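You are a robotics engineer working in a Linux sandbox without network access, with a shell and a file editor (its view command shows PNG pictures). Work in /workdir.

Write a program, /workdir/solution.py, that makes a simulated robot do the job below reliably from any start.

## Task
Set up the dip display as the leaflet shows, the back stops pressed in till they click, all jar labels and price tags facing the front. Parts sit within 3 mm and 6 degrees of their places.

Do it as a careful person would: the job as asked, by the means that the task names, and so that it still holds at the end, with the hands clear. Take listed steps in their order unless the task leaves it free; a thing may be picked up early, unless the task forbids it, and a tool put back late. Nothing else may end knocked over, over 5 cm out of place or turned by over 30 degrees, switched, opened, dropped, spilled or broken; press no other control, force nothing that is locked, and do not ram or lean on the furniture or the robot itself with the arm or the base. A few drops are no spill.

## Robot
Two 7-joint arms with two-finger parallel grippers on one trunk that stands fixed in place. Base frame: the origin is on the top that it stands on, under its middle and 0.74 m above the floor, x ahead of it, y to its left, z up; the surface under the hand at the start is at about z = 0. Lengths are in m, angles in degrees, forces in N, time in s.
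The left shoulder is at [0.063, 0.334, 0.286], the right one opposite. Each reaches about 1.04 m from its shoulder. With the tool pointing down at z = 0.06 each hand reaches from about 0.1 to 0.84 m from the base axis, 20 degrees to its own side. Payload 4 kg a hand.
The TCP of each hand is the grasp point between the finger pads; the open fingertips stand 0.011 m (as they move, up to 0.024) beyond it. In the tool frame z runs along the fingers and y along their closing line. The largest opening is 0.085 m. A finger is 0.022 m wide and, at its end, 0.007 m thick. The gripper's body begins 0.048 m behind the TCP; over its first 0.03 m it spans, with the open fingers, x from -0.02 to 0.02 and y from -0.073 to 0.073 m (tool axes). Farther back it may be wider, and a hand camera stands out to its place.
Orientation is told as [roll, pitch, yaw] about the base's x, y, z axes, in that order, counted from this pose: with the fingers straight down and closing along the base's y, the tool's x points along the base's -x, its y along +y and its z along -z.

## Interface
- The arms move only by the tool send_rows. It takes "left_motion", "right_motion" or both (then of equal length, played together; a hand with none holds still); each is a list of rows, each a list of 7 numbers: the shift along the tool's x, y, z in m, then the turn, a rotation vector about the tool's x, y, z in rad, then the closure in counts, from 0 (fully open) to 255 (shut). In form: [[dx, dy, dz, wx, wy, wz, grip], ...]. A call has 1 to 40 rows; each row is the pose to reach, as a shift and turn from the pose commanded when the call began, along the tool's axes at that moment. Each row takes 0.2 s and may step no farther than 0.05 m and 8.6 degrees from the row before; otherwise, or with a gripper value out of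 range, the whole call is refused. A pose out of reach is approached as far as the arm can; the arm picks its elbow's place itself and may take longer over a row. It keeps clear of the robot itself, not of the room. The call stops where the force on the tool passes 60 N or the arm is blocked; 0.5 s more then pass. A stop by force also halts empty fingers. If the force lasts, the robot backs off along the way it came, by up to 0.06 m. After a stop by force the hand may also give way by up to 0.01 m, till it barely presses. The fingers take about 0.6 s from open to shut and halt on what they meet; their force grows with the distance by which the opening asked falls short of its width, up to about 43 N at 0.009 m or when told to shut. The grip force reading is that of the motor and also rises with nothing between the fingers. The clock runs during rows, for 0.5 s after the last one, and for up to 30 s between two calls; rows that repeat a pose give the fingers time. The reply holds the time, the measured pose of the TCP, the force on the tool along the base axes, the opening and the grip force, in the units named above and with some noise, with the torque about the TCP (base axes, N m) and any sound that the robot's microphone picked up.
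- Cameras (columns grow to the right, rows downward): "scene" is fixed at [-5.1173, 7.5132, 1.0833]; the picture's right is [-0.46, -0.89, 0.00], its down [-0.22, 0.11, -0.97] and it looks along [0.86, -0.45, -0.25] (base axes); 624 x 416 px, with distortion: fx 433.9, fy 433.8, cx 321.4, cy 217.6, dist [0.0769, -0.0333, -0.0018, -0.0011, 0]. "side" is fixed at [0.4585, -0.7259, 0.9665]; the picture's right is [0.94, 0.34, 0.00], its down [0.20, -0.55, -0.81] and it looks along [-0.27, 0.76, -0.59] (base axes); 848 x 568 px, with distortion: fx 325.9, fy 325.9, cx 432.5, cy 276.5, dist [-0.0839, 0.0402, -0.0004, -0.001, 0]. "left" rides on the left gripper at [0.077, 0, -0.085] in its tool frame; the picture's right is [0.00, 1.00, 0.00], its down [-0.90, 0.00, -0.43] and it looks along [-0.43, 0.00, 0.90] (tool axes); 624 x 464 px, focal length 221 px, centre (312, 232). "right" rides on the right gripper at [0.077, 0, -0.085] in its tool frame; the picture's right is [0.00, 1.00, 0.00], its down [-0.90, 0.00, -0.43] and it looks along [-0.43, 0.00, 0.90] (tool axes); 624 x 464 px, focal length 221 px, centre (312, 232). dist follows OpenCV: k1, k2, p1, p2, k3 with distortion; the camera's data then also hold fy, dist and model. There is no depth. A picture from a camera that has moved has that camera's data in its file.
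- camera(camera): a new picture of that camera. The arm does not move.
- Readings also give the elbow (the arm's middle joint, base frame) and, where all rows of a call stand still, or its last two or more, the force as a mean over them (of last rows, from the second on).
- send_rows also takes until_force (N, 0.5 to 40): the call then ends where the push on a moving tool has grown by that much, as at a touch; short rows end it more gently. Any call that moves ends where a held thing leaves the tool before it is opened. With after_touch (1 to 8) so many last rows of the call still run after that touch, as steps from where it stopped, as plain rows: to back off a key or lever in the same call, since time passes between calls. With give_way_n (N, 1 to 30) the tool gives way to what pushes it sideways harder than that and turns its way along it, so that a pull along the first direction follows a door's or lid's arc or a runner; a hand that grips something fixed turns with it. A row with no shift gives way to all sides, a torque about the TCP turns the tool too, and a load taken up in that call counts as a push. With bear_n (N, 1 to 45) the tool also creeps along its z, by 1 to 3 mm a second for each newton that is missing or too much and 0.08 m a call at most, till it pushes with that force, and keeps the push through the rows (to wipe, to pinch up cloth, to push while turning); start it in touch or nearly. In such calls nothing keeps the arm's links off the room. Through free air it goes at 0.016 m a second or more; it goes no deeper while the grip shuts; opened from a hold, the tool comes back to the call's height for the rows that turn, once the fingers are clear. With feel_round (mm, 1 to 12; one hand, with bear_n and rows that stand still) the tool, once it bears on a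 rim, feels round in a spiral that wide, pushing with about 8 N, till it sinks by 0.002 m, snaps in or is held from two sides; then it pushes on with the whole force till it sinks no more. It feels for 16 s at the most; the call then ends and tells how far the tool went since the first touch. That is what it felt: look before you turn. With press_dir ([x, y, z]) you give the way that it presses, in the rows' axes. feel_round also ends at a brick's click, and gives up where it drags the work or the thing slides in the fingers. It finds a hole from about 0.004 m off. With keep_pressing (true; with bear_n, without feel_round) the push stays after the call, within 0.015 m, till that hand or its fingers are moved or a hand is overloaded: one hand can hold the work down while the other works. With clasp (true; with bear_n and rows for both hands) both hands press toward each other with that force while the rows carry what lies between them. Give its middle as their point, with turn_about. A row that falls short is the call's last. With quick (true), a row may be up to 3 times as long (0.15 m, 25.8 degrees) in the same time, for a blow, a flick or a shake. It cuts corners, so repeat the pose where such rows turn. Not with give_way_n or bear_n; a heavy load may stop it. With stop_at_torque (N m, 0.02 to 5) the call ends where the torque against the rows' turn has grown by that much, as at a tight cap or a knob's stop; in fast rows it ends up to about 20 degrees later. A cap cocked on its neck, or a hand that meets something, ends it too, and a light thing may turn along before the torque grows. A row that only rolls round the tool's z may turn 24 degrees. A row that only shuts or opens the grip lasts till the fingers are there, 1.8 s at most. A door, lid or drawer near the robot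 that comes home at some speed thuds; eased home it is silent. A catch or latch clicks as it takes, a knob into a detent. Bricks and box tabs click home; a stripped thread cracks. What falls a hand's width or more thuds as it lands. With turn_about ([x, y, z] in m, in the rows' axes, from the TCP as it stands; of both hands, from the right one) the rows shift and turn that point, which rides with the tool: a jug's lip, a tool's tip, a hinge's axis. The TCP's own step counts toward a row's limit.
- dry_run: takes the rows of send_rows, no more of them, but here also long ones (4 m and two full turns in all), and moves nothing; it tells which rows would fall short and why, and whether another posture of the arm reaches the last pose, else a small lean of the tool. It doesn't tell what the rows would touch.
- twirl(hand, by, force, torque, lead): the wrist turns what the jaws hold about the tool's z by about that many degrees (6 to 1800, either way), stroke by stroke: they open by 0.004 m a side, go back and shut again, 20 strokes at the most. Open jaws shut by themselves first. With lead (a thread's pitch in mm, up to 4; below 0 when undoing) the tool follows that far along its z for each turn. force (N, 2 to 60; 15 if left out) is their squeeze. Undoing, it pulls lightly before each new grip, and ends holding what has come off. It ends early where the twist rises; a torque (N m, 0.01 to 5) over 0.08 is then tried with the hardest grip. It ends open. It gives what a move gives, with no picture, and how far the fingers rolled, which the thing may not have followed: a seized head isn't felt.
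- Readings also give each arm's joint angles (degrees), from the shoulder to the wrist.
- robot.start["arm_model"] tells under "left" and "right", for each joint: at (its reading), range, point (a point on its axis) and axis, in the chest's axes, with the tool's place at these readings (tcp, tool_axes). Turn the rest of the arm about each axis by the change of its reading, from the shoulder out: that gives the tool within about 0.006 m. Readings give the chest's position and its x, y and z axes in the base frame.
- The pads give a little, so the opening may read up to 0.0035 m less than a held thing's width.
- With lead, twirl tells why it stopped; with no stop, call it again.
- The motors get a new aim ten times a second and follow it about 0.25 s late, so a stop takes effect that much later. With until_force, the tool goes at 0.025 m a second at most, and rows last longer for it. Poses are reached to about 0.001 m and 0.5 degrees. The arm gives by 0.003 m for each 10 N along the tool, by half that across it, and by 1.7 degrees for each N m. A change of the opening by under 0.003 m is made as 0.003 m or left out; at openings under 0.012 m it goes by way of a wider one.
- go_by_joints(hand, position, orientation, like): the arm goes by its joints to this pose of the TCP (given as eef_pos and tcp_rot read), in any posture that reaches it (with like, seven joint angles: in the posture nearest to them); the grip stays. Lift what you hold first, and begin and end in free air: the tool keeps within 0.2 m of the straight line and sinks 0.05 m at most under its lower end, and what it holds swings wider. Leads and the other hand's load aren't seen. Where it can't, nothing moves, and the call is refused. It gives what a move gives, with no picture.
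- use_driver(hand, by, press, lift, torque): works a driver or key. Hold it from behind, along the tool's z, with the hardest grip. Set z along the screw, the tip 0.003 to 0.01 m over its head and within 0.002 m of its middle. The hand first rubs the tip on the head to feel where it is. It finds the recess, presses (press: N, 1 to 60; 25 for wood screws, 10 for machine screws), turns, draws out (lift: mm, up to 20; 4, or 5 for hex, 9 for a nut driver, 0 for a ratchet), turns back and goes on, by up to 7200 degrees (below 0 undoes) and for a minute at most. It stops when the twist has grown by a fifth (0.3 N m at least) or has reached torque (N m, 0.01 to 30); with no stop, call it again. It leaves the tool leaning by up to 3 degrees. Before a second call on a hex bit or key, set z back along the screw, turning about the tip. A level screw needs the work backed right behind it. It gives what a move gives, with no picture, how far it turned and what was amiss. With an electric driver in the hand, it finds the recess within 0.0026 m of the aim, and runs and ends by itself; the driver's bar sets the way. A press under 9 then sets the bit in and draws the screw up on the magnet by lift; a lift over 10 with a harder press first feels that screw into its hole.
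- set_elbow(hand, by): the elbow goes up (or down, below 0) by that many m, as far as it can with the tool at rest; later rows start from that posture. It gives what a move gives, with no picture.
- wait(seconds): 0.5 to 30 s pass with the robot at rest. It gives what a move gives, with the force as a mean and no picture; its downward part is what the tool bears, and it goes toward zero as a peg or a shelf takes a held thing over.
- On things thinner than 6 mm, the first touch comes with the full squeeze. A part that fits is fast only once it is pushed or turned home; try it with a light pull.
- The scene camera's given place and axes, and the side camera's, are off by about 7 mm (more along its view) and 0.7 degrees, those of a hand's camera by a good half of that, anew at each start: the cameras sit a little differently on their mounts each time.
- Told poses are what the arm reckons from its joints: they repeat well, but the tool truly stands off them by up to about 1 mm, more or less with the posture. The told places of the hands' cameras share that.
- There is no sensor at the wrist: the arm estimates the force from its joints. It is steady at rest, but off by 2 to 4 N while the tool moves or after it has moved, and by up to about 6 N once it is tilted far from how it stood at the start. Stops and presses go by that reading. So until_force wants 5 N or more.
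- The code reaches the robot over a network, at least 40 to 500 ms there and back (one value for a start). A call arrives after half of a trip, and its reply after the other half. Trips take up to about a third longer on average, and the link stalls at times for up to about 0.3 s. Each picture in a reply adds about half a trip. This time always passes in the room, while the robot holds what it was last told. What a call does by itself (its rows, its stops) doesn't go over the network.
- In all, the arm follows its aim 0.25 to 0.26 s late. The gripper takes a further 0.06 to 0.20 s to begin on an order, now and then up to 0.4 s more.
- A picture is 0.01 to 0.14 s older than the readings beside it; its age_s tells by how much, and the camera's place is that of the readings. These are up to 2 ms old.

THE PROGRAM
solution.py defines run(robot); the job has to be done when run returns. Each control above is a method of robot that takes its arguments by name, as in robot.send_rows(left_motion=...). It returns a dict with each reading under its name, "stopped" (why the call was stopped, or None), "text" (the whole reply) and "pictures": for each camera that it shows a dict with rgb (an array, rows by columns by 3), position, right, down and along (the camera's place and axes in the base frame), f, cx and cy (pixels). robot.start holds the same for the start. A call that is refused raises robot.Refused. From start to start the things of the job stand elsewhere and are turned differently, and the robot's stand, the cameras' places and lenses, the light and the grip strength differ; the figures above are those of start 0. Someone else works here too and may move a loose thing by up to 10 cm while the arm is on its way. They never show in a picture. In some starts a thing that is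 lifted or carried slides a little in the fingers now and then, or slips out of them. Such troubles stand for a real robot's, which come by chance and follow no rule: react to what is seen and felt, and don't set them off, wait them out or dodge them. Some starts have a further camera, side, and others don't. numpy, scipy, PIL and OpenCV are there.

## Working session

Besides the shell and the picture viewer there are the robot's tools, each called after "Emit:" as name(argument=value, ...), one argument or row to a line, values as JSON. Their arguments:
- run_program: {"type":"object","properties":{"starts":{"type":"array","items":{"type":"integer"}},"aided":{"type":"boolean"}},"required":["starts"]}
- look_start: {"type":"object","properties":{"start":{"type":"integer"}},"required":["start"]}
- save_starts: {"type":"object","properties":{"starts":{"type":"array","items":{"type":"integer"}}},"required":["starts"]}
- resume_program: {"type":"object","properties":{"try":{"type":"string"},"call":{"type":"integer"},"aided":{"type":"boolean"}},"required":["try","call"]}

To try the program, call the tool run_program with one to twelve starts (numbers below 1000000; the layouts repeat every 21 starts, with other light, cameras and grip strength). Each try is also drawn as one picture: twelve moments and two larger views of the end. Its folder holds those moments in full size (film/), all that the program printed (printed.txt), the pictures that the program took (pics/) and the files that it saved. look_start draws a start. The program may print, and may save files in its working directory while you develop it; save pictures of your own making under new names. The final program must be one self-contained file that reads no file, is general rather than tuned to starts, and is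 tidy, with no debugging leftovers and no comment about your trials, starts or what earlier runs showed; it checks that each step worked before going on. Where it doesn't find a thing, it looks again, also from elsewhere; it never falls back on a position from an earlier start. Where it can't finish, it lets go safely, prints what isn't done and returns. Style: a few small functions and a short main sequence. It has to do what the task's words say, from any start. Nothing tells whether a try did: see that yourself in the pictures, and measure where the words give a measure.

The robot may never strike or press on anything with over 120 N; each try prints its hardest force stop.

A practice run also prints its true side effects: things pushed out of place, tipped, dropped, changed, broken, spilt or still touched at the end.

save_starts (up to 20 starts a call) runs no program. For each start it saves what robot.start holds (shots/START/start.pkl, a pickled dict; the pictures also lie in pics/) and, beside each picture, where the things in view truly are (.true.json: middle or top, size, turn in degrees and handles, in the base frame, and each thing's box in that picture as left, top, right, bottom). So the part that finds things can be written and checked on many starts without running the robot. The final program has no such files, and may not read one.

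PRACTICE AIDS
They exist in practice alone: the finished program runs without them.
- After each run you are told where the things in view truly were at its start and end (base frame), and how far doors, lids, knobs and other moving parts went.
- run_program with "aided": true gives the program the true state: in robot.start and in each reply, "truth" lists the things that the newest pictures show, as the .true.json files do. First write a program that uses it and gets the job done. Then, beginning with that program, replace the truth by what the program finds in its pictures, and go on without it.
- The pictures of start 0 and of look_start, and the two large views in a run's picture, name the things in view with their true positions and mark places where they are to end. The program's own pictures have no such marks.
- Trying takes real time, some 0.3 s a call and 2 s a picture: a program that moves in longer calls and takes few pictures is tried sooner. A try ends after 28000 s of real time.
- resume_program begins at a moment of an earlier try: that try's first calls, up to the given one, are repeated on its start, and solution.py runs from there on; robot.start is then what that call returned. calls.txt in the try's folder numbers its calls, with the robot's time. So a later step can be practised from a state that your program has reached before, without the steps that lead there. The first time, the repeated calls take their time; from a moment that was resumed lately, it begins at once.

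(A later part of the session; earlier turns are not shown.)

```bash
cd /workdir; cat src/c_see.py
```

```text
# ---------------------------------------------------------------- pictures

CELL = 0.004
LABEL = 80  # a jar's label reaches this many degrees to either side of its front
SHADOW = 0.6
ROUND = np.array([heading(a) for a in range(360)])


def features(rgb):
    """Log colours in which hue counts for more than brightness."""
    logs = np.log(np.maximum(rgb, 0) + 20)
    return logs - 0.55 * logs.mean(-1, keepdims=True)


def sample(picture, pixels, how=cv2.INTER_LINEAR, border=cv2.BORDER_CONSTANT):
    """A picture's values at a grid of pixels."""
    return cv2.remap(picture, np.float32(pixels), None, how, borderMode=border)


class View:
    """One picture of a hand's camera. `blockers` are the robot's parts as they stood then."""

    def __init__(self, picture, arm, blockers):
        axes = np.stack([picture['right'], picture['down'], picture['along']], 1)
        self.told = pose(picture['position'], Rotation.from_matrix(axes).as_matrix())
        self.arm, self.blockers = arm, blockers
        self.f, self.centre = picture['f'], np.array([picture['cx'], picture['cy']]) - 0.5
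        self.rgb = cv2.GaussianBlur(picture['rgb'].astype(np.float32), (0, 0), 0.6)
        self.size = np.array(self.rgb.shape[1::-1])

    @property
    def pose(self):
        return self.told @ self.arm.mount

    def pixels(self, points):
        local = apply(inv(self.pose), points)
        return local[..., :2] / np.maximum(local[..., 2:], 1e-4) * self.f + self.centre

    def rays(self, pixels):
        flat = (pixels - self.centre) / self.f
        return unit(np.c_[flat, np.ones(len(flat))] @ self.pose[:3, :3].T)

    def inside(self, pixels, rim=3):
        return ((pixels > rim) & (pixels < self.size - 1 - rim)).all(-1)

    def colours(self, pixels):
        """The white-balanced colours at a grid of pixels."""
        return self.arm.gain * sample(self.rgb, pixels, cv2.INTER_CUBIC, cv2.BORDER_REPLICATE)

    def render(self, bodies, cell):
        """The height and the tint of the bodies or the robot, in cells of so many pixels."""
        grid = np.stack(np.meshgrid(*((np.arange(n // cell) + 0.5) * cell - 0.5 for n in self.size)), -1)
        rays = self.rays(grid.reshape(-1, 2))
        depth, _, tints = Scene(bodies + self.blockers).cast(self.pose[:3, 3], rays)
        return (self.pose[2, 3] + depth * rays[:, 2]).reshape(grid.shape[:2]), tints.reshape(*grid.shape[:2], 3)

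    def unblocked(self):
        return cv2.erode(np.isinf(self.render([], 8)[0]).astype(np.uint8), np.ones((2, 2))) > 0

    def shows(self, pixels):
        """Which pixels lie in the picture and are not hidden by the robot."""
        cells = np.clip(pixels, 0, self.size - 1).astype(int) // 8
        return self.inside(pixels) & self.unblocked[cells[..., 1], cells[..., 0]]


def grid_over(low, high, step):
    xs, ys = (np.arange(a, b + step / 2, step) for a, b in zip(low, high))
    return np.stack(np.meshgrid(xs, ys, [0.], indexing='ij'), -1)[:, :, 0]


def white_balance(arm, views):
    """Scale the camera's colours so that the bare table between the arms has its known tint."""
    pixels = [v.pixels(grid_over((0.1, -0.3), (0.4, 0.3), 0.01)) for v in views]
    seen = np.vstack([v.colours(p)[v.shows(p)] for v, p in zip(views, pixels)])
    logs = features(seen)
    crowd = (np.linalg.norm(logs[:, None] - logs[::10], axis=2) < 0.04).sum(1)
    arm.gain = arm.gain * TINTS['table'] / np.median(seen[np.linalg.norm(logs - logs[crowd.argmax()], axis=1) < 0.08], 0)


def layers(bodies):
    """Bodies seen from straight above: the height, colour features and places of each patch of one colour."""
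    scene = Scene(bodies)
    places = grid_over(scene.low.min(0)[:2] - 0.01, scene.high.max(0)[:2] + 0.01, 0.001).reshape(-1, 3)
    rays = unit(places - Z * 100)
    depth, _, tints = Scene(bodies + [Body('table', pose())]).cast(Z * 100, rays)
    keys = np.c_[((100 + depth * rays[:, 2]) / 0.005).round(), (tints / 25).round()]
    out = []
    for key in np.unique(keys[np.isfinite(keys).all(1)], axis=0):
        own = (keys == key).all(1)
        if own.sum() > 80:
            out.append((key[0] * 0.005, features(tints[own].mean(0)), places[own]))
    return out


def footprint(places, bins):
    return np.histogram2d(*places[:, :2].T, (bins, bins))[0] / len(places)


def search(views, bodies, low, high, yaws):
    """Slide and turn bodies over a region; the (match, pose) of the best places, the best first."""
    grid, patches, maps = grid_over(low, high, CELL), layers(bodies), {}
    for height in {p[0] for p in patches}:
        maps[height] = np.zeros((*grid.shape[:2], 5), np.float32)
        for view in views:
            pixels, sight = view.pixels(grid + Z * height), view.pose[:3, 3] - grid
            logs, weight = features(view.colours(pixels)), view.shows(pixels) * unit(sight)[..., 2] ** 10
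            maps[height] += weight[..., None] * np.dstack([logs, (logs ** 2).sum(-1), np.ones(grid.shape[:2])])
    reach = int(max(np.linalg.norm(p[2], axis=1).max() for p in patches) / CELL) + 1
    bins = (np.arange(-reach, reach + 2) - 0.5) * CELL
    shares = np.array([len(p[2]) ** 0.5 for p in patches])
    tints, matches = np.array([p[1] for p in patches]), []
    for yaw in yaws:
        kernels = [footprint(apply(pose(turn=Z * yaw), p[2]), bins) for p in patches]
        sums = np.array([share / shares.sum() * cv2.filter2D(maps[p[0]], -1, k, borderType=cv2.BORDER_CONSTANT)
                         for p, k, share in zip(patches, kernels, shares)])
        count = sums[..., 4].sum(0).clip(0.01)
        sums /= count[..., None]
        seen, wanted = sums[..., :3].sum(0), np.tensordot(sums[..., 4], tints, (0, 0))
        together = np.einsum('lxyc,lc->xy', sums[..., :3], tints) - (seen * wanted).sum(-1)
        spread = (sums[..., 3].sum(0) + np.tensordot(sums[..., 4], (tints ** 2).sum(1), (0, 0))
                  - (seen ** 2).sum(-1) - (wanted ** 2).sum(-1))
        trust = (count - 0.01) / (count + 0.04)
        matches.append(2 * together / (spread.clip(1e-3) + ((seen - wanted) ** 2).sum(-1)) * trust)
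    best, turn = np.max(matches, 0), np.argmax(matches, 0)
    peaks = np.argwhere((best == maximum_filter(best, 11)) & (best > 0.1))
    return sorted(((best[i, j], pose(grid[i, j], Z * yaws[turn[i, j]])) for i, j in peaks), key=lambda p: -p[0])[:40]


class Edges:
    """The edges that some bodies should show in a view, and where the picture has them."""

    def __init__(self, view, bodies, others, reach):
        scene, eye = Scene(bodies + others + view.blockers), view.pose[:3, 3]
        rows = []
        for i, (solid, body) in enumerate(zip(scene.solids, scene.owners)):
            if solid.crisp and body in bodies:
                planes = scene.planes[i][solid.faces]
                front = planes[..., :3] @ eye + planes[..., 3] > 0
                sharp = (planes[:, 0, :3] * planes[:, 1, :3]).sum(1) < 0.8
                keep = front.any(1) & (sharp | ~front.all(1))
                rows.append(np.c_[apply(body.pose, solid.points), solid.along @ body.pose[:3, :3].T,
                                  np.full(len(keep), i)][keep])
        rows = np.vstack(rows)
        rows = rows[view.inside(view.pixels(rows[:, :3]), 5)]
        sight = rows[:, :3] - eye
        rows = rows[scene.cast(eye, unit(sight), rows[:, 6].astype(int))[0] > np.linalg.norm(sight, axis=1) - MM]
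        pixels = view.pixels(rows[:, :3])
        across = unit((view.pixels(rows[:, :3] + rows[:, 3:6] * 1e-4) - pixels) @ [[0, 1], [-1, 0]] + 1e-12)
        _, hits, sides = zip(*(scene.cast(eye, view.rays(pixels + s * across)) for s in (-1, 1, -3.5, 3.5)))
        shadowed = [side * np.where(hit == rows[:, 6], 1, SHADOW)[:, None] for hit, side in zip(hits, sides)]
        steps = np.array([sides[1] - sides[0], shadowed[1] - shadowed[0]])
        keep = (np.linalg.norm(steps[0], axis=1) > 35) & np.isfinite(sides[2] + sides[3]).all(1)
        self.view, self.points, self.across, self.expected = view, rows[keep, :3], across[keep], keep.sum()
        self.found, self.strong = pixels[keep], np.zeros(self.expected, bool)
        if self.expected:
            self.trace(steps[:, keep], reach)

    def trace(self, steps, reach):
        """Look across each edge for the expected step in colour, with or without a shadow behind it; the nearer the better."""
        offsets = np.arange(-reach - 1, reach + 1.01, 0.5)
        colours = self.view.colours(self.found[:, None] + offsets[:, None] * self.across[:, None])
        slope, ways = colours[:, 2:] - colours[:, :-2], unit(steps + 1e-6)[:, :, None]
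        rise = (slope * ways).sum(-1)
        rise = (rise - 0.5 * np.linalg.norm(slope - rise[..., None] * ways, axis=-1)).max(0)
        peaked = (rise[:, 1:-1] >= rise[:, :-2]) & (rise[:, 1:-1] >= rise[:, 2:])
        size = np.linalg.norm(steps[0], axis=1)
        worth = peaked * np.minimum(rise[:, 1:-1], 0.4 * size[:, None]) * (1 - 0.5 * (offsets[2:-2] / reach) ** 2)
        k, i = worth.argmax(1) + 1, np.arange(len(size))
        before, top, after = rise[i, k - 1], rise[i, k], rise[i, k + 1]
        offset = offsets[k + 1] + 0.25 * (before - after) / np.minimum(before - 2 * top + after, -1e-6)
        self.strong = worth.max(1) > np.maximum(0.06 * size, 3)
        self.found = self.found + (self.strong * offset)[:, None] * self.across

    def misses(self, change=np.eye(4)):
        return ((self.view.pixels(apply(change, self.points)) - self.found) * self.across).sum(1)[self.strong]


def match(views, bodies, others):
    """The share of the bodies' edges that the views show in their places, and how many there should be."""
    edges = [Edges(v, bodies, others, 2) for v in views]
    expected = sum(e.expected for e in edges)
    return sum((np.abs(e.misses()) < 1).sum() for e in edges) / max(expected, 1), expected


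def clarity(view, bodies, others):
    """How much of some bodies a view shows, how near and how steeply."""
    sight = view.pose[:3, 3] - bodies[0].pose[:3, 3]
    return match([view], bodies, others)[1] * unit(sight)[2] ** 4 / (sight @ sight)


def hues(rgb):
    """The hue in degrees, which neither shade nor gloss changes, and the saturation."""
    hsv = cv2.cvtColor(np.float32(rgb).reshape(1, -1, 3), cv2.COLOR_RGB2HSV).reshape(np.shape(rgb))
    return hsv[..., 0], hsv[..., 1]


def colour_of(views, jar, others):
    """Which of the lanes' colours a jar's lid has. The steeper a view, the less can be in its way."""
    lid, scene, votes = apply(jar.pose, ROUND[::45] * 0.012 + Z * 0.074), Scene(others), collections.Counter()
    for view in views:
        sight, pixels = lid - view.pose[:3, 3], view.pixels(lid[None])
        free = view.shows(pixels)[0] & (scene.cast(view.pose[:3, 3], unit(sight))[0] > np.linalg.norm(sight, axis=1))
        hue, saturation = hues(view.colours(pixels)[0])
        for colour in LANES:
            alike = np.abs((hue - hues(TINTS[colour])[0] + 180) % 360 - 180) < 20
            votes[colour] += (free & alike & (saturation > 0.3)) @ unit(sight)[:, 2] ** 4
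    return max(LANES, key=votes.get)


def by_label(views, tag):
    """Of the four ways in which a tag can fill its outline, the one for which the views show white on its label."""
    def whiteness(way):
        points = apply(way.pose, grid_over((0.016, -0.02), (0.035, 0.02), 0.002)[..., ::-1] - X * 0.0045)
        return sum(max(0, unit(way.middle - view.pose[:3, 3]) @ way.pose[:3, 0]) ** 2
                   * (0.35 - hues(view.colours(view.pixels(points)))[1]).mean() for view in views)

    return max((tag.moved(0, 180 * axis) for axis in (Z * 0, *tag.pose[:3, :3].T)), key=whiteness)


def by_chamfers(views, fence):
    """A fence the right way up: the views show the corners of its foot cut off."""
    def cut(way, view, side):
        places = [(0, side * (104 - a), b) for a, b in ((0.7, 0.7), (4, 4), (-2, -2), (0.7, 7), (7, 0.7))]
        corner, within, beyond, *edges = view.colours(view.pixels(apply(way.pose, np.array([places]) * MM)))[0]
        step = beyond - within
        return (corner - within - sum(edges - within)) @ step / (step @ step + 30 ** 2)

    return max((fence, fence.moved(0, 180 * fence.pose[:3, 0])),
               key=lambda way: sum(cut(way, view, side) for view in views for side in (-1, 1)))


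def solve(misses, so_far, spread):
    """The change that makes the misses least, outliers aside, while the whole change keeps to its prior spread."""
    def residuals(x):
        miss = misses(x * spread)
        return np.r_[np.sign(miss) * np.sqrt(np.log1p(miss ** 2)), so_far / spread + x]

    return spread * least_squares(residuals, np.zeros(len(spread)), max_nfev=12, xtol=1e-3, ftol=1e-3).x


def spreads(shift, turn):
    """Six prior spreads from mm and degrees, each one number or three."""
    return np.r_[np.ones(3) * shift * MM, np.radians(np.ones(3) * turn)] + 1e-7


def fit(views, bodies, others, spread, reaches=(5, 3, 2), axes=None):
    """Move bodies as one till their edges lie on those of the views. `spread` counts along `axes`."""
    axes = pose(bodies[0].pose[:3, 3]) if axes is None else axes
    total = np.zeros(6)
    for reach in reaches:
        edges = [Edges(v, bodies, others, reach) for v in views]

        def change(six):
            return axes @ untwist(total + six) @ inv(untwist(total)) @ inv(axes)

        six = solve(lambda x: np.concatenate([e.misses(change(x)) for e in edges]) / (0.25 * reach), total, spread)
        for body in bodies:
            body.pose = change(six) @ body.pose
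        total += six
    return match(views, bodies, others)


def odd_hue(seen, tints, bare, part):
    """Where a picture has a coloured part's hues in place of the expected tints, and where that could be told."""
    def unlike(hue, saturation):
        wanted = hues([solid.tint for solid in part.solids])[0]
        coloured = saturation > np.where(np.abs(hue - 35) < 22, 0.33, 0.2)  # shadows on the table are brownish
        return np.where(coloured, np.abs((hue[..., None] - wanted + 180) % 360 - 180).min(-1), 60)

    (hue, saturation), expected = hues(seen), hues(tints)
    wood = bare & (np.abs(expected[0] - hues(TINTS['wood'])[0]) < 1)
    hue[wood] -= np.median(np.r_[0, (hue - expected[0])[wood]])
    contrast = cv2.erode(unlike(*expected) * bare, np.ones((3, 3))).clip(0, 50)
    return unlike(hue, saturation) < contrast / 2, contrast > 5


def odd_shade(seen, tints, bare, part):
    """The same for a part without much colour: the picture is compared once the uneven light is taken out."""
    wanted = features(tints)
    bare = bare & (cv2.morphologyEx(wanted, cv2.MORPH_GRADIENT, np.ones((3, 3))).max(-1) < 0.05)
    excess, toward = features(seen) - wanted, features(part.solids[0].tint) - wanted
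    light, stray = np.median(excess[bare], 0), np.zeros_like(bare)
    for _ in range(4):
        weight = np.float32(bare & ~stray) / (1 + ((excess - light) ** 2).sum(-1) / 0.05 ** 2)
        light = (cv2.GaussianBlur(np.float32(excess * weight[..., None]), (0, 0), 20)
                 / cv2.GaussianBlur(np.float32(weight + 1e-6), (0, 0), 20)[..., None])
        stray = ((excess - light) * unit(toward)).sum(-1) > np.maximum(0.05, 0.45 * np.linalg.norm(toward, axis=-1))
    return bare & stray, bare


def stray_patch(view, part, things):
    """A map of a view: 1 on the largest patch of a part's tints that lies on a bare top, -1 on the rest of those tops."""
    heights, tints = view.render(things, 2)
    seen = cv2.resize(view.rgb * view.arm.gain, None, fx=0.5, fy=0.5, interpolation=cv2.INTER_AREA)
    bare = (np.abs(heights) < 0.025) & np.isfinite(tints[..., 0])
    odd = odd_hue if hues(part.solids[0].tint)[1] > 0.4 else odd_shade
    stray, known = odd(seen, np.float32(np.nan_to_num(tints)), bare, part.plain())
    stray = cv2.morphologyEx(np.uint8(stray), cv2.MORPH_OPEN, np.ones((2, 2) if odd is odd_hue else (3, 3)))
    patches, out = cv2.connectedComponents(cv2.dilate(stray, np.ones((7, 7))))[1] * stray, -np.float32(known)
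    if stray.any():
        largest = patches == np.bincount(patches[stray > 0]).argmax()
        cv2.fillConvexPoly(out, cv2.convexHull(cv2.findNonZero(np.uint8(largest))), 1)
    return cv2.resize(out, None, fx=2, fy=2)


def patch_middle(views, maps, low, high):
    """The point in a region on which the views' patches best agree, or None."""
    heights = np.arange(0.005, 0.07, 0.005)
    grid, votes = np.vstack([grid_over(low, high, CELL) + Z * z for z in heights]), 0
    for view, patch in zip(views, maps):
        votes = votes + sample(cv2.GaussianBlur(patch.clip(0), (0, 0), 12), view.pixels(grid))
    votes *= 1 - np.abs(grid[..., 2] - 0.03)
    best = grid[votes == votes.max()][0]
    near = (votes > 0.8 * votes.max()) & (np.linalg.norm(grid - best, axis=-1) < 0.15)
    return grid[near].mean(0) if votes.max() > 0.05 else None


def cover(views, maps, part):
    """The sum of the views' maps within the outline of a part."""
    corners, total = apply(part.pose, np.vstack([s.corners for s in part.solids])), 0
    for view, patch in zip(views, maps):
        hull = cv2.convexHull((view.pixels(corners).clip(0, view.size - 1) * 8).round().astype(np.int32))
        left, top, wide, high = cv2.boundingRect(hull // 8)
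        window = patch[top:top + high, left:left + wide]
        total += (window * cv2.fillConvexPoly(np.zeros_like(window), hull - np.int32([left, top]) * 8, 1, shift=3)).sum()
    return total


def outlines(views, maps, part, middle):
    """Copies of a part near a point whose outlines fit the maps: level and leaning, from each way that it can rest."""
    def moved(body, x):
        return body.moved(x[:3] * MM, 2 * np.r_[x[4:], 0, 0][:2] @ [X, Y] + 2 * x[3] * Z)

    for rest, yaws in itertools.product(part.rests(), (range(0, 180, 15), range(180, 360, 15))):
        lying = part.plain().at(rest)
        trial = max((lying.moved(middle - lying.middle, Z * yaw) for yaw in yaws), key=lambda t: cover(views, maps, t))
        for free in (4, 6):
            options = dict(initial_simplex=np.eye(free + 1, free) * 8, maxfev=30 * free, xatol=0.3, fatol=10)
            trial = moved(trial, minimize(lambda x: -cover(views, maps, moved(trial, x)), np.zeros(free),
                                          method='Nelder-Mead', options=options).x)
            yield part.at(trial.pose)


def lying_flat(views, maps, part, spot):
    """Copies of a thin part, flat on the table or on a holder, round whose outline the colour turns least like its own."""
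    grid, bins = grid_over(spot[:2] - 0.22, spot[:2] + 0.22, 0.002), np.arange(-0.111, 0.112, 0.002)
    for rest, top in itertools.product([r for r in part.rests() if part.at(r).middle[2] < 0.005][:1], (0, 0.02)):
        flow = np.zeros((2, *grid.shape[:2]))
        for view, patch in zip(views, maps):
            pixels = view.pixels(grid + Z * (top + part.size.min()))
            unlike = np.linalg.norm(features(view.colours(pixels)) - features(part.solids[0].tint), axis=-1)
            slope = np.array(np.gradient(cv2.GaussianBlur(unlike, (0, 0), 1)))
            flow += sample(np.float32(patch != 0), pixels) * slope / np.hypot(np.hypot(*slope), 0.01)
        spread = np.gradient(flow[0], axis=0) + np.gradient(flow[1], axis=1)
        area = np.vstack([places for height, _, places in layers([part.at(rest)]) if height])
        turns = [pose(turn=Z * yaw) for yaw in range(0, 360, 3)]
        outflow = np.array([cv2.filter2D(spread, -1, footprint(apply(turn, area), bins)) for turn in turns])
        turn, i, j = np.unravel_index(outflow.argmax(), outflow.shape)
        yield part.at(shifted(turns[turn], grid[i, j] + Z * top) @ rest)


def shaken(part):
    """Copies of a part a little off its pose: slid along its length, and rolled about that to either side."""
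    across, _, along = part.pose[:3, np.argsort(part.size)].T
    return ([part.moved(along * by) for by in (-0.012, 0.012)]
            + [part.moved(across * by, along * roll) for by in (-0.01, 0, 0.01) for roll in (-50, -25, 0, 25, 50)])


def fit_resting(views, part, others):
    """Fit a part to the views, as level unless they show it leaning; its share of edges, and their count."""
    fit(views, [part], others, spreads(3, 8), (7, 4, 2), pose(part.middle))
    up = part.pose[2, :3]
    part.pose = part.moved(0, np.degrees(np.cross(part.pose[:3, :3] @ unit(up * (np.abs(up) > min(0.14, 0.008 / part.size.max()))), Z))).pose
    return fit(views, [part], others, spreads(2, (0, 0, 2)), (3, 2), pose(part.middle))


def calibrate(arm, views, base, others):
    """Find how a camera sits on its hand, and the base's place with that; the share of the base's edges that then fit."""
    def alone(view):
        places = search([view], [base.at(pose())], base.pose[:2, 3] - 0.2, base.pose[:2, 3] + 0.2, [yaw_of(base.pose)])
        trials = [base.at(where) for _, where in places[:1] + [(0, base.pose)]]
        return max(trials, key=lambda t: fit([view], [t], others, spreads(8, (0.3, 0.3, 1)), (7, 4, 2))[0])

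    seen, spread = list(map(alone, views)), np.r_[spreads(4, 0.5), spreads((5, 5, 0), (0, 0, 2))]
    for reach in (9, 4, 2, 2):
        edges, mount, place = [Edges(v, [b], others, reach) for v, b in zip(views, seen)], twist(arm.mount), base.pose

        def misses(x):
            arm.mount, base.pose = untwist(mount + x[:6]), place @ untwist(x[6:])
            return np.concatenate([e.misses(base.pose @ inv(b.pose)) for e, b in zip(edges, seen)]) / (0.25 * reach)

        misses(solve(misses, np.r_[mount, np.zeros(6)], spread))
        seen = [base.at(base.pose)] * len(views)
    return match(views, [base], others)[0]


def legibility(eye, jar, things, some=np.s_[:]):
    """Points on a jar's wall, by height and degree; how squarely an eye faces each, and how well it sees it."""
    wall = ROUND * 0.027 + np.arange(18, 44, 2)[:, None, None] * MM * Z
    points, normals = apply(jar.pose, wall[some]), unit(wall[some] * [1, 1, 0]) @ jar.pose[:3, :3].T
    far = np.linalg.norm(eye - points, axis=2)
    facing = ((eye - points) * normals).sum(-1) / far
    weight = ((facing - 0.33) / 0.3).clip(0, 1) * (0.25 / far) ** 2
    weight[weight > 0] *= things.cast(eye, unit(points - eye)[weight > 0])[0] > far[weight > 0]
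    return points, facing, weight


def label_profile(view, jar, others):
    """For each degree round a jar: how pale a view shows it and how sharply that changes, each with its weight."""
    points, facing, weight = legibility(view.pose[:3, 3], jar, Scene(others))
    free = (weight > 0) & view.shows(view.pixels(points))
    weight *= cv2.erode(np.tile(free, 3).astype(np.uint8), np.ones((3, 7)))[:, 360:720]
    blue = np.log(view.colours(view.pixels(points))[..., 2].clip(0) + 20) + facing  # glass is paler at a slant
    pale = np.sort(blue * (weight > 0), 0)[-2]
    weight = weight.mean(0) * ((weight > 0).sum(0) > 2)
    step = sum(np.roll(pale, -k) - np.roll(pale, k) for k in (3, 4)) / 2
    both = np.minimum(np.roll(weight, 4), np.roll(weight, -4))
    return np.array([((pale - 5.3) / 0.3).clip(-1, 1) * weight, weight, step * both, both, 0 * both])


def read_label(jar):
    """Turn a jar's pose to its label as seen so far; the odds of each turn, in degrees, that may remain."""
    pale, weight, step, both, belief = jar.label
    covered = np.abs((np.arange(360) - np.arange(360)[:, None]) % 360 - 180) < LABEL
    score = belief + 0.4 * covered @ (pale / (weight + 0.3))
    for side in (-1, 1):
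        score += 25 * np.roll((np.minimum(-side * step, 0.9 * both) - 0.25 * both) / (both + 0.15), 180 - side * LABEL)
    turn = score.argmax()
    jar.pose, jar.label = jar.pose @ pose(turn=Z * turn), np.roll(jar.label, -turn, 1)
    odds = np.roll(np.exp(score - score.max()), -turn)
    return odds / odds.sum()
```

```bash
cd /workdir; cat src/d_plan.py src/e_room.py
```

```text
# ---------------------------------------------------------------- grasps

def by_edges(face, height, points):
    """Pinches across the top and the bottom edge of a lying plate, squarely or aslant."""
    return [(cos * Z + sin * face, height * cos + 4 * abs(sin), points, 1 + height / 2 * abs(sin), 2 + 8 * abs(sin))
            for cos, sin, _ in map(heading, range(-30, 31, 10))]


# Ways to pinch each kind: closing axis, width, points between the pads, their distance from the fingertips, cost.
PINCHES = dict(
    divider=[(Y, 4, [(0, 0, 32)], 10, 0), (Y, 4, [(x, 0, 34) for x in (-30, 30)], 10, 1),
             (Y, 4, [(x, 0, 34) for x in (-55, 55)], 10, 2.5), *by_edges(Y, 40, [(x, 0, 32) for x in (-28, 0, 28)]),
             *by_edges(Y, 52, [(x, 0, 26) for x in (-55, 55)])],
    fence=[(X, 4, [(0, 0, 26)], 9, 0), (X, 4, [(0, y, 28) for y in (0, -68, 68)], 8, 2.5),
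           *by_edges(X, 34, [(0, y, 17) for y in (-85, -45, 0, 45, 85)])],
    stop=[(Y, 12, [(1, 0, 36)], 10, 0), (Y, 12, [(4, 0, 32), (2, 0, 42), (7, 0, 34)], 8, 1),
          (Y, 44, [(-14.5, 0, 45), (-14.5, 0, 57)], 0.5, 4), (X, 3, [(-14.5, y, 52) for y in (-20, 20)], 8, 3),
          (X, 3, [(-14.5, y, 57) for y in (-22, 22)], 5, 4)],
    tag=[(X, 9, [(0, 0, 28)], 9, 0), (X, 9, [(0, 0, 36)], 6, 0.5), (X, 9, [(0, y, 36) for y in (-12, 12)], 6, 1),
         (X, 9, [(0, y, 36) for y in (-22, 22)], 6, 1.5), (Y, 56, [(0, 0, 32), (0, 0, 34), (1.5, 0, 34)], 2, 1.5),
         *[(heading(a), 56, [(0.5, 0, 36), (1.5, 0, 38)], 2, 3) for a in (85, 95)], (Y, 56, [(x, 0, 26) for x in (-2.5, 2.5)], 0.5, 4),
         (Z, 42, [(x, 0, 21) for x in (-2.5, 2.5)], 0.5, 4)],
    flag=[(X, 4, [(0, 0, 130)], 10, 0), (X, 4, [(0, y, 135) for y in (-25, 25)], 10, 2),
          (Y, 12, [(0, 0, z) for z in (55, 80)], 1, 3), *by_edges(X, 50, [(0, y, 130) for y in (-27, 27)])],
    jar=[(heading(a), w, [(0, 0, z)], depth, cost) for a in range(0, 180, 15)
         for w, z, depth, cost in ((46, 67, 6.5, 0), (54, 35, 10, 3))] + [(Z, 74, [(0, 0, 37)], 8, 6)])
# Points on top of each kind, where the shut fingertips press it home.
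TOPS = dict(divider=[(0, 0, 52)], fence=[(0, 0, 34)], stop=[(1, 0, 56)], tag=[(0, y, 42) for y in (0, -20, 20)])
TWO_FACED = ('divider', 'fence', 'flag')
BACK = 0.045


class Grasp:
    """A tool pose in a part's frame, with the width between the fingers."""

    def __init__(self, where, width, cost):
        self.pose, self.width, self.cost = where, width, cost

    def hand(self, opened=True):
        return bare_hand(round((opening(self.width) if opened else self.width) / MM))


@functools.cache
def grasps(kind):
    out = []
    for closing, width, points, depth, cost in PINCHES[kind]:
        for point, lean, side in itertools.product(points, range(4, 360, 5) if kind == 'tag' else range(0, 360, 10), (-1, 1)):
            along = apply(pose(turn=closing * lean), next(a for a in (-Z, X, Y) if abs(a @ closing) < 1e-6))
            place = np.array(point) * MM + along * (depth * MM - tip(width * MM))
            out.append(Grasp(frame(place, along, side * closing), width * MM, cost))
    return out


@functools.cache
def presses(kind):
    leans = [Z * 0] + [heading(a) * lean for a in range(0, 360, 45) for lean in (12, 24, 34)]
    return np.array([pose(np.array(point) * MM, lean) @ pose(Z * tip(0), Z * yaw) @ pose(turn=DOWN)
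                     for point, lean, yaw in itertools.product(TOPS[kind], leans, range(0, 360, 45))])


def backed(tool, by=BACK):
    return shifted(tool, -by * tool[:3, 2])


def effort(arm, tools):
    """The cost of tool poses, as far as the arm goes."""
    lean = np.degrees(np.arccos((-tools[..., 2, 2]).clip(-1, 1)))
    return np.where(lean > 72, np.inf, (lean / 25) ** 2 + 2 * arm.strain(tools))


@functools.lru_cache(50000)
def tightness(arm, grasp, part, scene):
    """The cost of the narrowest gap while the hand comes to a part or leaves it; inf if it can't."""
    tool = part.pose @ grasp.pose
    high = shifted(tool, Z * 0.09 - (0.03 * tool[:3, 2] * [1, 1, 0] if part.kind == 'tag' else 0))
    hovers = backed(tool), shifted(tool, Z * 0.03), high
    if arm.strain(np.array(hovers)).max() == np.inf or not arm.links_clear(tool, scene):
        return np.inf
    opened = [backed(tool, by) for by in (0, 0.015, 0.03, BACK)] + [shifted(hovers[0], Z * 0.04)]
    itself = Scene([part])
    ways = ([(scene, grasp.hand(), p) for p in opened] + [(scene, grasp.hand(False), p) for p in hovers[1:]]
            + [(itself, grasp.hand(), p) for p in opened[:2]])
    least = 0.005
    for others, hand, place in ways:
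        gap = others.clearance(hand, place, least)
        least = least if others is itself and gap > MM else gap
        if least < -0.002:
            return np.inf
    return 2 * (1 - least / 0.005) ** 2 + 10 * max(0, 1 - least / 0.0015)


@functools.lru_cache(1000)
def efforts(arm, part):
    return effort(arm, part.pose @ np.array([grasp.pose for grasp in grasps(part.kind)]))


def best_grasp(room, arms, stages, limit):
    """The best (cost, arm, grasp) under a limit that serves at all stages, each a part as it stands and its scene."""
    options, rough = grasps(stages[0][0].kind), []
    for arm in arms:
        costs = np.array([g.cost for g in options]) + arm.idle + sum(efforts(arm, part) for part, _ in stages)
        rough += [(costs[k], arm, options[k]) for k in np.flatnonzero(costs < limit) if (arm, options[k]) not in room.banned]
    best = limit, None, None
    for cost, arm, grasp in sorted(rough, key=lambda option: option[0]):
        for stage in stages[::-1]:
            cost += tightness(arm, grasp, *stage) if cost < best[0] else 0
        best = (cost, arm, grasp) if cost < best[0] else best
    return best if best[1] else (np.inf, None, None)


def releases(part, seat):
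    """The (cost, part as it is let go) for a seat. A tag may be tipped forward in its slot, for room, and drop home."""
    if part.kind in TWO_FACED:
        return [(0, part.at(seat)), (4, part.at(seat @ pose(turn=Z * 180)))]
    if part.kind != 'tag' or seat[2, 3] < 2 * MM or not part.at(seat).upright:
        return [(0, part.at(seat))]
    mouth = pose(Z * 0.01)
    return [(0.4 * k, part.at(seat @ mouth @ pose(turn=-Y * tipped) @ inv(mouth) @ pose(Z * short * MM)))
            for k, (tipped, short) in enumerate(((0, 0), (0, 4), (3, 2), (0, 6.5), (6, 4), (1, 6.5), (-1, 6.5), (-2, 6.5)))]


def stands(part, room):
    """The (cost, pose) of places where a part can be left for a new grip: free seats, or the bare table."""
    seats = [(3, seat) for seat in room.free_seats(part) if part.kind != 'jar']
    if part.kind not in ('jar', 'tag'):
        return seats
    if part.upright:
        yaws = (0, -60, 60) if part.kind == 'tag' else (0, 120, -120)
        return seats + [(6, pose(spot, Z * yaw)) for spot in room.free_spots(part) for yaw in yaws]
    rests = [rest for rest in part.rests() if rest[2, 2] > min(part.pose[2, 2] + 0.5, 0.9)]
    return [(-20 * rest[2, 2], pose(spot, Z * yaw) @ rest) for rest in rests for spot in room.free_spots(part)
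            for yaw in range(0, 360, 30)]


def passes(part):
    """Leaning poses in the air between the arms, in which one hand can pass a part to the other."""
    leaning = [part.at(pose(turn=heading(toward) * 45) @ pose(turn=Z * spin))
               for toward in (0, 30, 150, 180, 210, 330) for spin in range(0, 360, 30)]
    return [body.moved(np.array([0.36, 0, 0.24]) - body.middle) for body in leaning]


Move = collections.namedtuple('Move', 'cost part arm grasp seat before', defaults=[None] * 5)


def next_move(room, part, goal):
    """The best move toward a goal: there at once, to a stand on the way, or by way of the other hand."""
    def hop(start, seat, ends, limit, arms=room.arms):
        move = Move(np.inf)
        for extra, end in ends:
            cost, arm, grasp = best_grasp(room, arms, [start, (end, scene)], min(limit, move.cost) - extra)
            move = Move(cost + extra, part, arm, grasp, seat) if arm else move
        return move

    def better(move, extra):
        return min(best, move._replace(cost=move.cost + extra), key=lambda m: m.cost)

    scene = room.scene(part)
    here = part.at(part.pose), scene
    unsure = part.kind in ('jar', 'tag') and not part.upright  # set up and looked at before it goes to its goal
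    home, *seats = [(extra, seat, releases(part, seat)) for extra, seat in [(0, goal)] + stands(part, room)]
    best = Move(np.inf) if unsure else hop(here, *home[1:], np.inf)
    for extra, seat, ends in seats if best.cost > 9 else ():
        first = hop(here, seat, ends, best.cost - extra)
        if first.arm:
            rest = 0 if unsure else hop((part.at(seat), scene), *home[1:], best.cost - extra - first.cost).cost
            best = better(first, extra + rest)
    seats += [home] * (not unsure)
    limit = best.cost - min((extra for extra, *_ in seats), default=0) - 4
    gives = [] if part.upright else [hop(here, aloft.pose, [(4, aloft)], limit) for aloft in passes(part)]
    for give in sorted((give for give in gives if give.arm), key=lambda give: give.cost)[:16]:
        hand = Body('hand', give.seat @ give.grasp.pose, solids=give.grasp.hand().solids)
        aloft = part.at(give.seat), Scene([hand.moved(shift * 0.006) for shift in (*np.eye(3), *-np.eye(3))])
        for extra, seat, ends in seats:
            take = hop(aloft, seat, ends, best.cost - extra - give.cost, [room.other(give.arm)])
            best = better(take._replace(before=give), extra + give.cost)
    return best


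def ways_in(room, arm, seat):
    """The poses in which the held part can be let go over a seat, gripped as it is now; the best first."""
    grasp, scene = Grasp(arm.grasp, arm.width, 0), room.scene(arm.held)
    costs = {end: extra + effort(arm, end.pose @ arm.grasp) + tightness(arm, grasp, end, scene)
             + apart(arm.pose, end.pose @ arm.grasp)[1] / 90 for extra, end in releases(arm.held, seat)}
    ends = [end.pose for end in sorted(costs, key=costs.get) if costs[end] < np.inf]
    if not ends:
        raise Trouble(f'there is no room to set down the {arm.held}')
    return [end for end in ends if apart(end, ends[0])[1] < 90]


def best_press(room, part, failed):
    """The arm, and the tool pose in the part's frame, with which shut fingertips best touch its top; unlike those that failed."""
    scene, itself, hand, tops = room.scene(part), Scene([part]), bare_hand(0), part.pose @ presses(part.kind)
    options = [(cost + arm.idle, arm, top) for arm in room.arms for cost, top in zip(effort(arm, tops), tops)]
    best = np.inf, None, None
    for cost, arm, top in sorted(options, key=lambda option: option[0]):
        if cost < min(best[0], 7) and all(apart(top, part.pose @ tool)[1] > 25 for tool in failed):
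            tools = [shifted(top, Z * h) for h in np.arange(0, 0.008, 0.0005)]
            tool = next((t for t in tools if itself.clearance(hand, t, MM) > -0.0002), None)
            ways = [] if tool is None else [shifted(tool, Z * h) for h in (-0.003, 0.015, 0.03)]
            gap = min((scene.clearance(hand, t, 0.005) * (arm.strain(t) < np.inf) for t in ways), default=0)
            cost += 4 * (1 - gap / 0.005) if gap > MM else np.inf
            best = (cost, arm, inv(part.pose) @ tool) if cost < best[0] else best
    if not best[1]:
        raise Trouble(f'no hand can press the {part}')
    return best[1:]


def viewpoint(arm, target, far, scene, dislike):
    """The best (cost, arm, tool pose) for seeing a point from about this far; `dislike` rates a camera pose."""
    options = []
    leans = [Z * 0] + [heading(a) * 25 for a in range(0, 360, 90)]
    for yaw, lean, slant, more in itertools.product(range(0, 360, 20), leans, (0, 20, 45), (0, 0.04, 0.08)):
        turn = pose(turn=lean) @ pose(turn=Z * yaw) @ pose(turn=DOWN)
        tool = shifted(turn, target - apply(turn, LENS[:3, 3] + (far + more) * apply(pose(turn=-Y * slant), Z)))
        if (strain := arm.strain(tool)) < np.inf:
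            options.append((2 * strain + dislike(tool @ LENS) + 15 * more + apart(arm.pose, tool)[1] / 120, tool))
    hand = bare_hand(round(WIDEST / MM))
    for cost, tool in sorted(options, key=lambda option: option[0]):
        eye = apply(tool, LENS[:3, 3])
        if (scene.clearance(hand, tool) > 0.018 and arm.links_clear(tool, scene)
                and scene.distance(np.linspace(eye, target, 12)[:6], 0.01) > 0):
            return cost, arm, tool
    return np.inf, arm, None


# ---------------------------------------------------------------- the room

YAWS = range(-48, 49, 6)


def from_above(target, earlier=(), slant=0):
    """Rates a camera pose: it should see a point at this slant from above, and not as the earlier views did."""
    return lambda camera: (abs(angle(camera[:3, 3] - target, Z) - slant) / 15
                           - min((angle(camera[:3, 3] - target, v.pose[:3, 3] - target) for v in earlier), default=0) / 15)


def along(target, direction):
    """Rates a camera pose: it should lie in this direction from a point."""
    return lambda camera: angle(camera[:3, 3] - target, direction) / 10


class Room:
    """The robot and what it knows of the things round it."""

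    def __init__(self, robot):
        self.robot, self.arms = robot, [Arm(robot, name) for name in ('left', 'right')]
        self.frame = [Body('trunk', pose())] + [Body('column', pose(arm.shoulder)) for arm in self.arms]
        self.things = [Body('table', pose(X * 0.24)), Body('backdrop', pose(X * 0.24))]
        self.banned, self.missing = set(), []

    def one(self, kind):
        return next(b for b in self.things if b.kind == kind)

    def region(self, margin):
        """The low and the high corner of the table's free top, less a margin."""
        corners = apply(self.one('table').pose, [(-0.3, -0.645, 0), (0.32, 0.645, 0)])[:, :2]
        return corners[0] + margin, corners[1] - margin

    def others(self, bodies):
        return [b for b in self.things if b not in bodies]

    def group(self, body):
        """A body's holder with all that stands in it."""
        holder = body.holder or body
        return [holder] + [b for b in self.things if b.holder is holder]

    def scene(self, *without):
        return Scene(self.others(without) + self.frame)

    def other(self, arm):
        return self.arms[1 - self.arms.index(arm)]

    def holder_at(self, seat):
        return next((b for b in self.things if b.kind in SEATS and Scene([b]).distance(seat[None, :3, 3], 0.01) < MM), None)

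    def free_seats(self, part):
        seats = [self.one(holder).pose @ seat.pose for holder in SEATS for seat in SEATS[holder] if seat.kind == part.kind]
        return [seat for seat in seats if all(apart(seat, b.pose)[0] > 0.02 for b in self.things if b.kind == part.kind)]

    def free_spots(self, part):
        """A few places on the table with much room round them."""
        low, high = self.region(0.1)
        spots = grid_over(np.maximum(low, (0.16, -0.44)), np.minimum(high, 0.44), 0.04).reshape(-1, 3)
        scene, best = self.scene(part, self.one('table')), []
        spaces = np.array([scene.distance(np.array([spot + Z * z for z in (0.005, 0.06)]), 0.11) for spot in spots])
        for k in np.argsort(np.abs(spots[:, 1]) / 10 - spaces):
            if spaces[k] > 0.05 and all(np.linalg.norm(spots[k] - other) > 0.1 for other in best):
                best.append(spots[k])
        return best[:3]

    def guard(self):
        """The layer that a hand keeps above on its way: loose jars, and all that is still sought, may stand anywhere."""
        return Body('jar height' if sum(b.kind in PINCHES for b in self.things) == len(SEATS['base']) else 'unknown', pose())

    def go(self, arm, tool, gap=None):
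        """Bring a hand to a pose and opening, with the other hand out of the way unless it holds something out."""
        other = self.other(arm)
        for mover, *goal in [(other, other.rest, WIDEST)] * (not other.idle and not other.held) + [(arm, tool, gap)]:
            mover.travel(*goal, self.others([mover.held]), self.guard(), self.frame + self.other(mover).bodies())

    def look(self, arm):
        picture = self.robot.camera(camera=arm.name)['pictures'][arm.name]
        return View(picture, arm, self.frame + arm.bodies()[:1] + self.other(arm).bodies())

    def peek(self, target, far, dislike, arms=None):
        """Take a picture of a point from a good place."""
        scene = Scene(self.things + self.frame + [self.guard()])
        options = [viewpoint(arm, target, far, scene, dislike) for arm in arms or self.arms]
        _, arm, tool = min(options, key=lambda o: o[0] + o[1].idle)
        if tool is None:
            raise Trouble('found no place to look from')
        self.go(arm, tool, WIDEST)
        return self.look(arm)

    def sweep(self, radius, bearings):
        """Pictures of the whole top from high above."""
        views = []
        for arm, bearing in itertools.product(self.arms, bearings):
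            self.go(arm, arm.unchart([bearing * np.sign(arm.shoulder[1]), radius, 0.38, 0, 0, 0]), WIDEST)
            views.append(self.look(arm))
        return views

    def places(self, views, bodies, yaws):
        """Copies of bodies given about their origin at the few free places where the views best seem to show them."""
        taken = self.scene()
        trials = ([b.at(where @ b.pose) for b in bodies] for _, where in search(views, bodies, *self.region(0), yaws))
        return itertools.islice((t for t in trials if taken.distance(np.array([b.middle for b in t]), 0.01) > 0.002 and (
            not t[0].colour or t[0].colour == colour_of(views, t[0], self.things))), 4)

    def discover(self, views, bodies, yaws, most=3):
        """Add bodies to the things where the views show them; look from elsewhere if they don't."""
        for radius in (0.22, 0.4, None):
            best = 0.4, None
            for trial in self.places(views, bodies, yaws):
                clearest = sorted(views, key=lambda v: -clarity(v, trial, self.things))[:most]
                share, count = fit(clearest, trial, self.things, spreads((8, 8, 0), (0, 0, 4)), (7, 4, 2, 2))
                best = max(best, (share * count / (count + 20), trial), key=lambda option: option[0])
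                if best[0] > 0.6:
                    break
            if found := best[1]:
                for part in found[1:]:
                    part.holder = found[0]
                self.things += found
                return found[0]
            if radius:
                views += self.sweep(radius, (-50, -10, 30, 70))
        raise Trouble(f'cannot find the {bodies[0]}')

    def survey(self):
        """Find the base, calibrate the hand cameras on it, then find all the parts."""
        self.go(self.arms[0], self.arms[0].rest)
        views = self.sweep(0.3, (65, 15, -35))
        for arm in self.arms:
            white_balance(arm, [v for v in views if v.arm is arm])
        base = self.discover(views, [Body('base', pose())], YAWS, most=1)
        self.one('table').pose = self.one('backdrop').pose = base.pose
        for arm in self.arms[::-1]:
            own = []
            for _ in range(4):
                own.append(self.peek(base.pose[:3, 3], 0.28, lambda camera: angle(camera[:3, 3] - base.pose[:3, 3], Z) / 20
                                     - min((apart(camera, v.pose)[1] for v in own), default=0) / 15, [arm]))
            views += own
            if calibrate(arm, [v for v in views if v.arm is arm], base, [self.one('table')]) < 0.6:
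                raise Trouble(f'the {arm.name} camera does not make out the base')
        self.one('table').pose = self.one('backdrop').pose = base.pose
        for holder in ('rack', 'board'):
            self.discover(views, [Body(holder, pose())] + SEATS[holder], YAWS)
        for colour in list(LANES) * 2:
            self.discover(views, [Body('jar', pose(), colour)], [0])

    def review(self, view, also=None):
        """Check that the loose jars near a view still stand where they did, and note what it shows of their labels."""
        for jar in self.things:
            if jar.kind == 'jar' and (jar is also or not jar.holder) and apart(view.pose, jar.pose)[0] < 0.36:
                trial, others = jar.at(jar.pose), self.others([jar])
                share, count = fit([view], [trial], others, spreads((3, 3, 0), 0), (7, 4, 2))
                if count > 25 and (share < 0.3 or apart(trial.pose, jar.pose)[0] > 0.006):
                    raise Lost(jar, 'has been moved')
                if count > 25 and share > 0.55:
                    jar.label += label_profile(view, trial, others)
```

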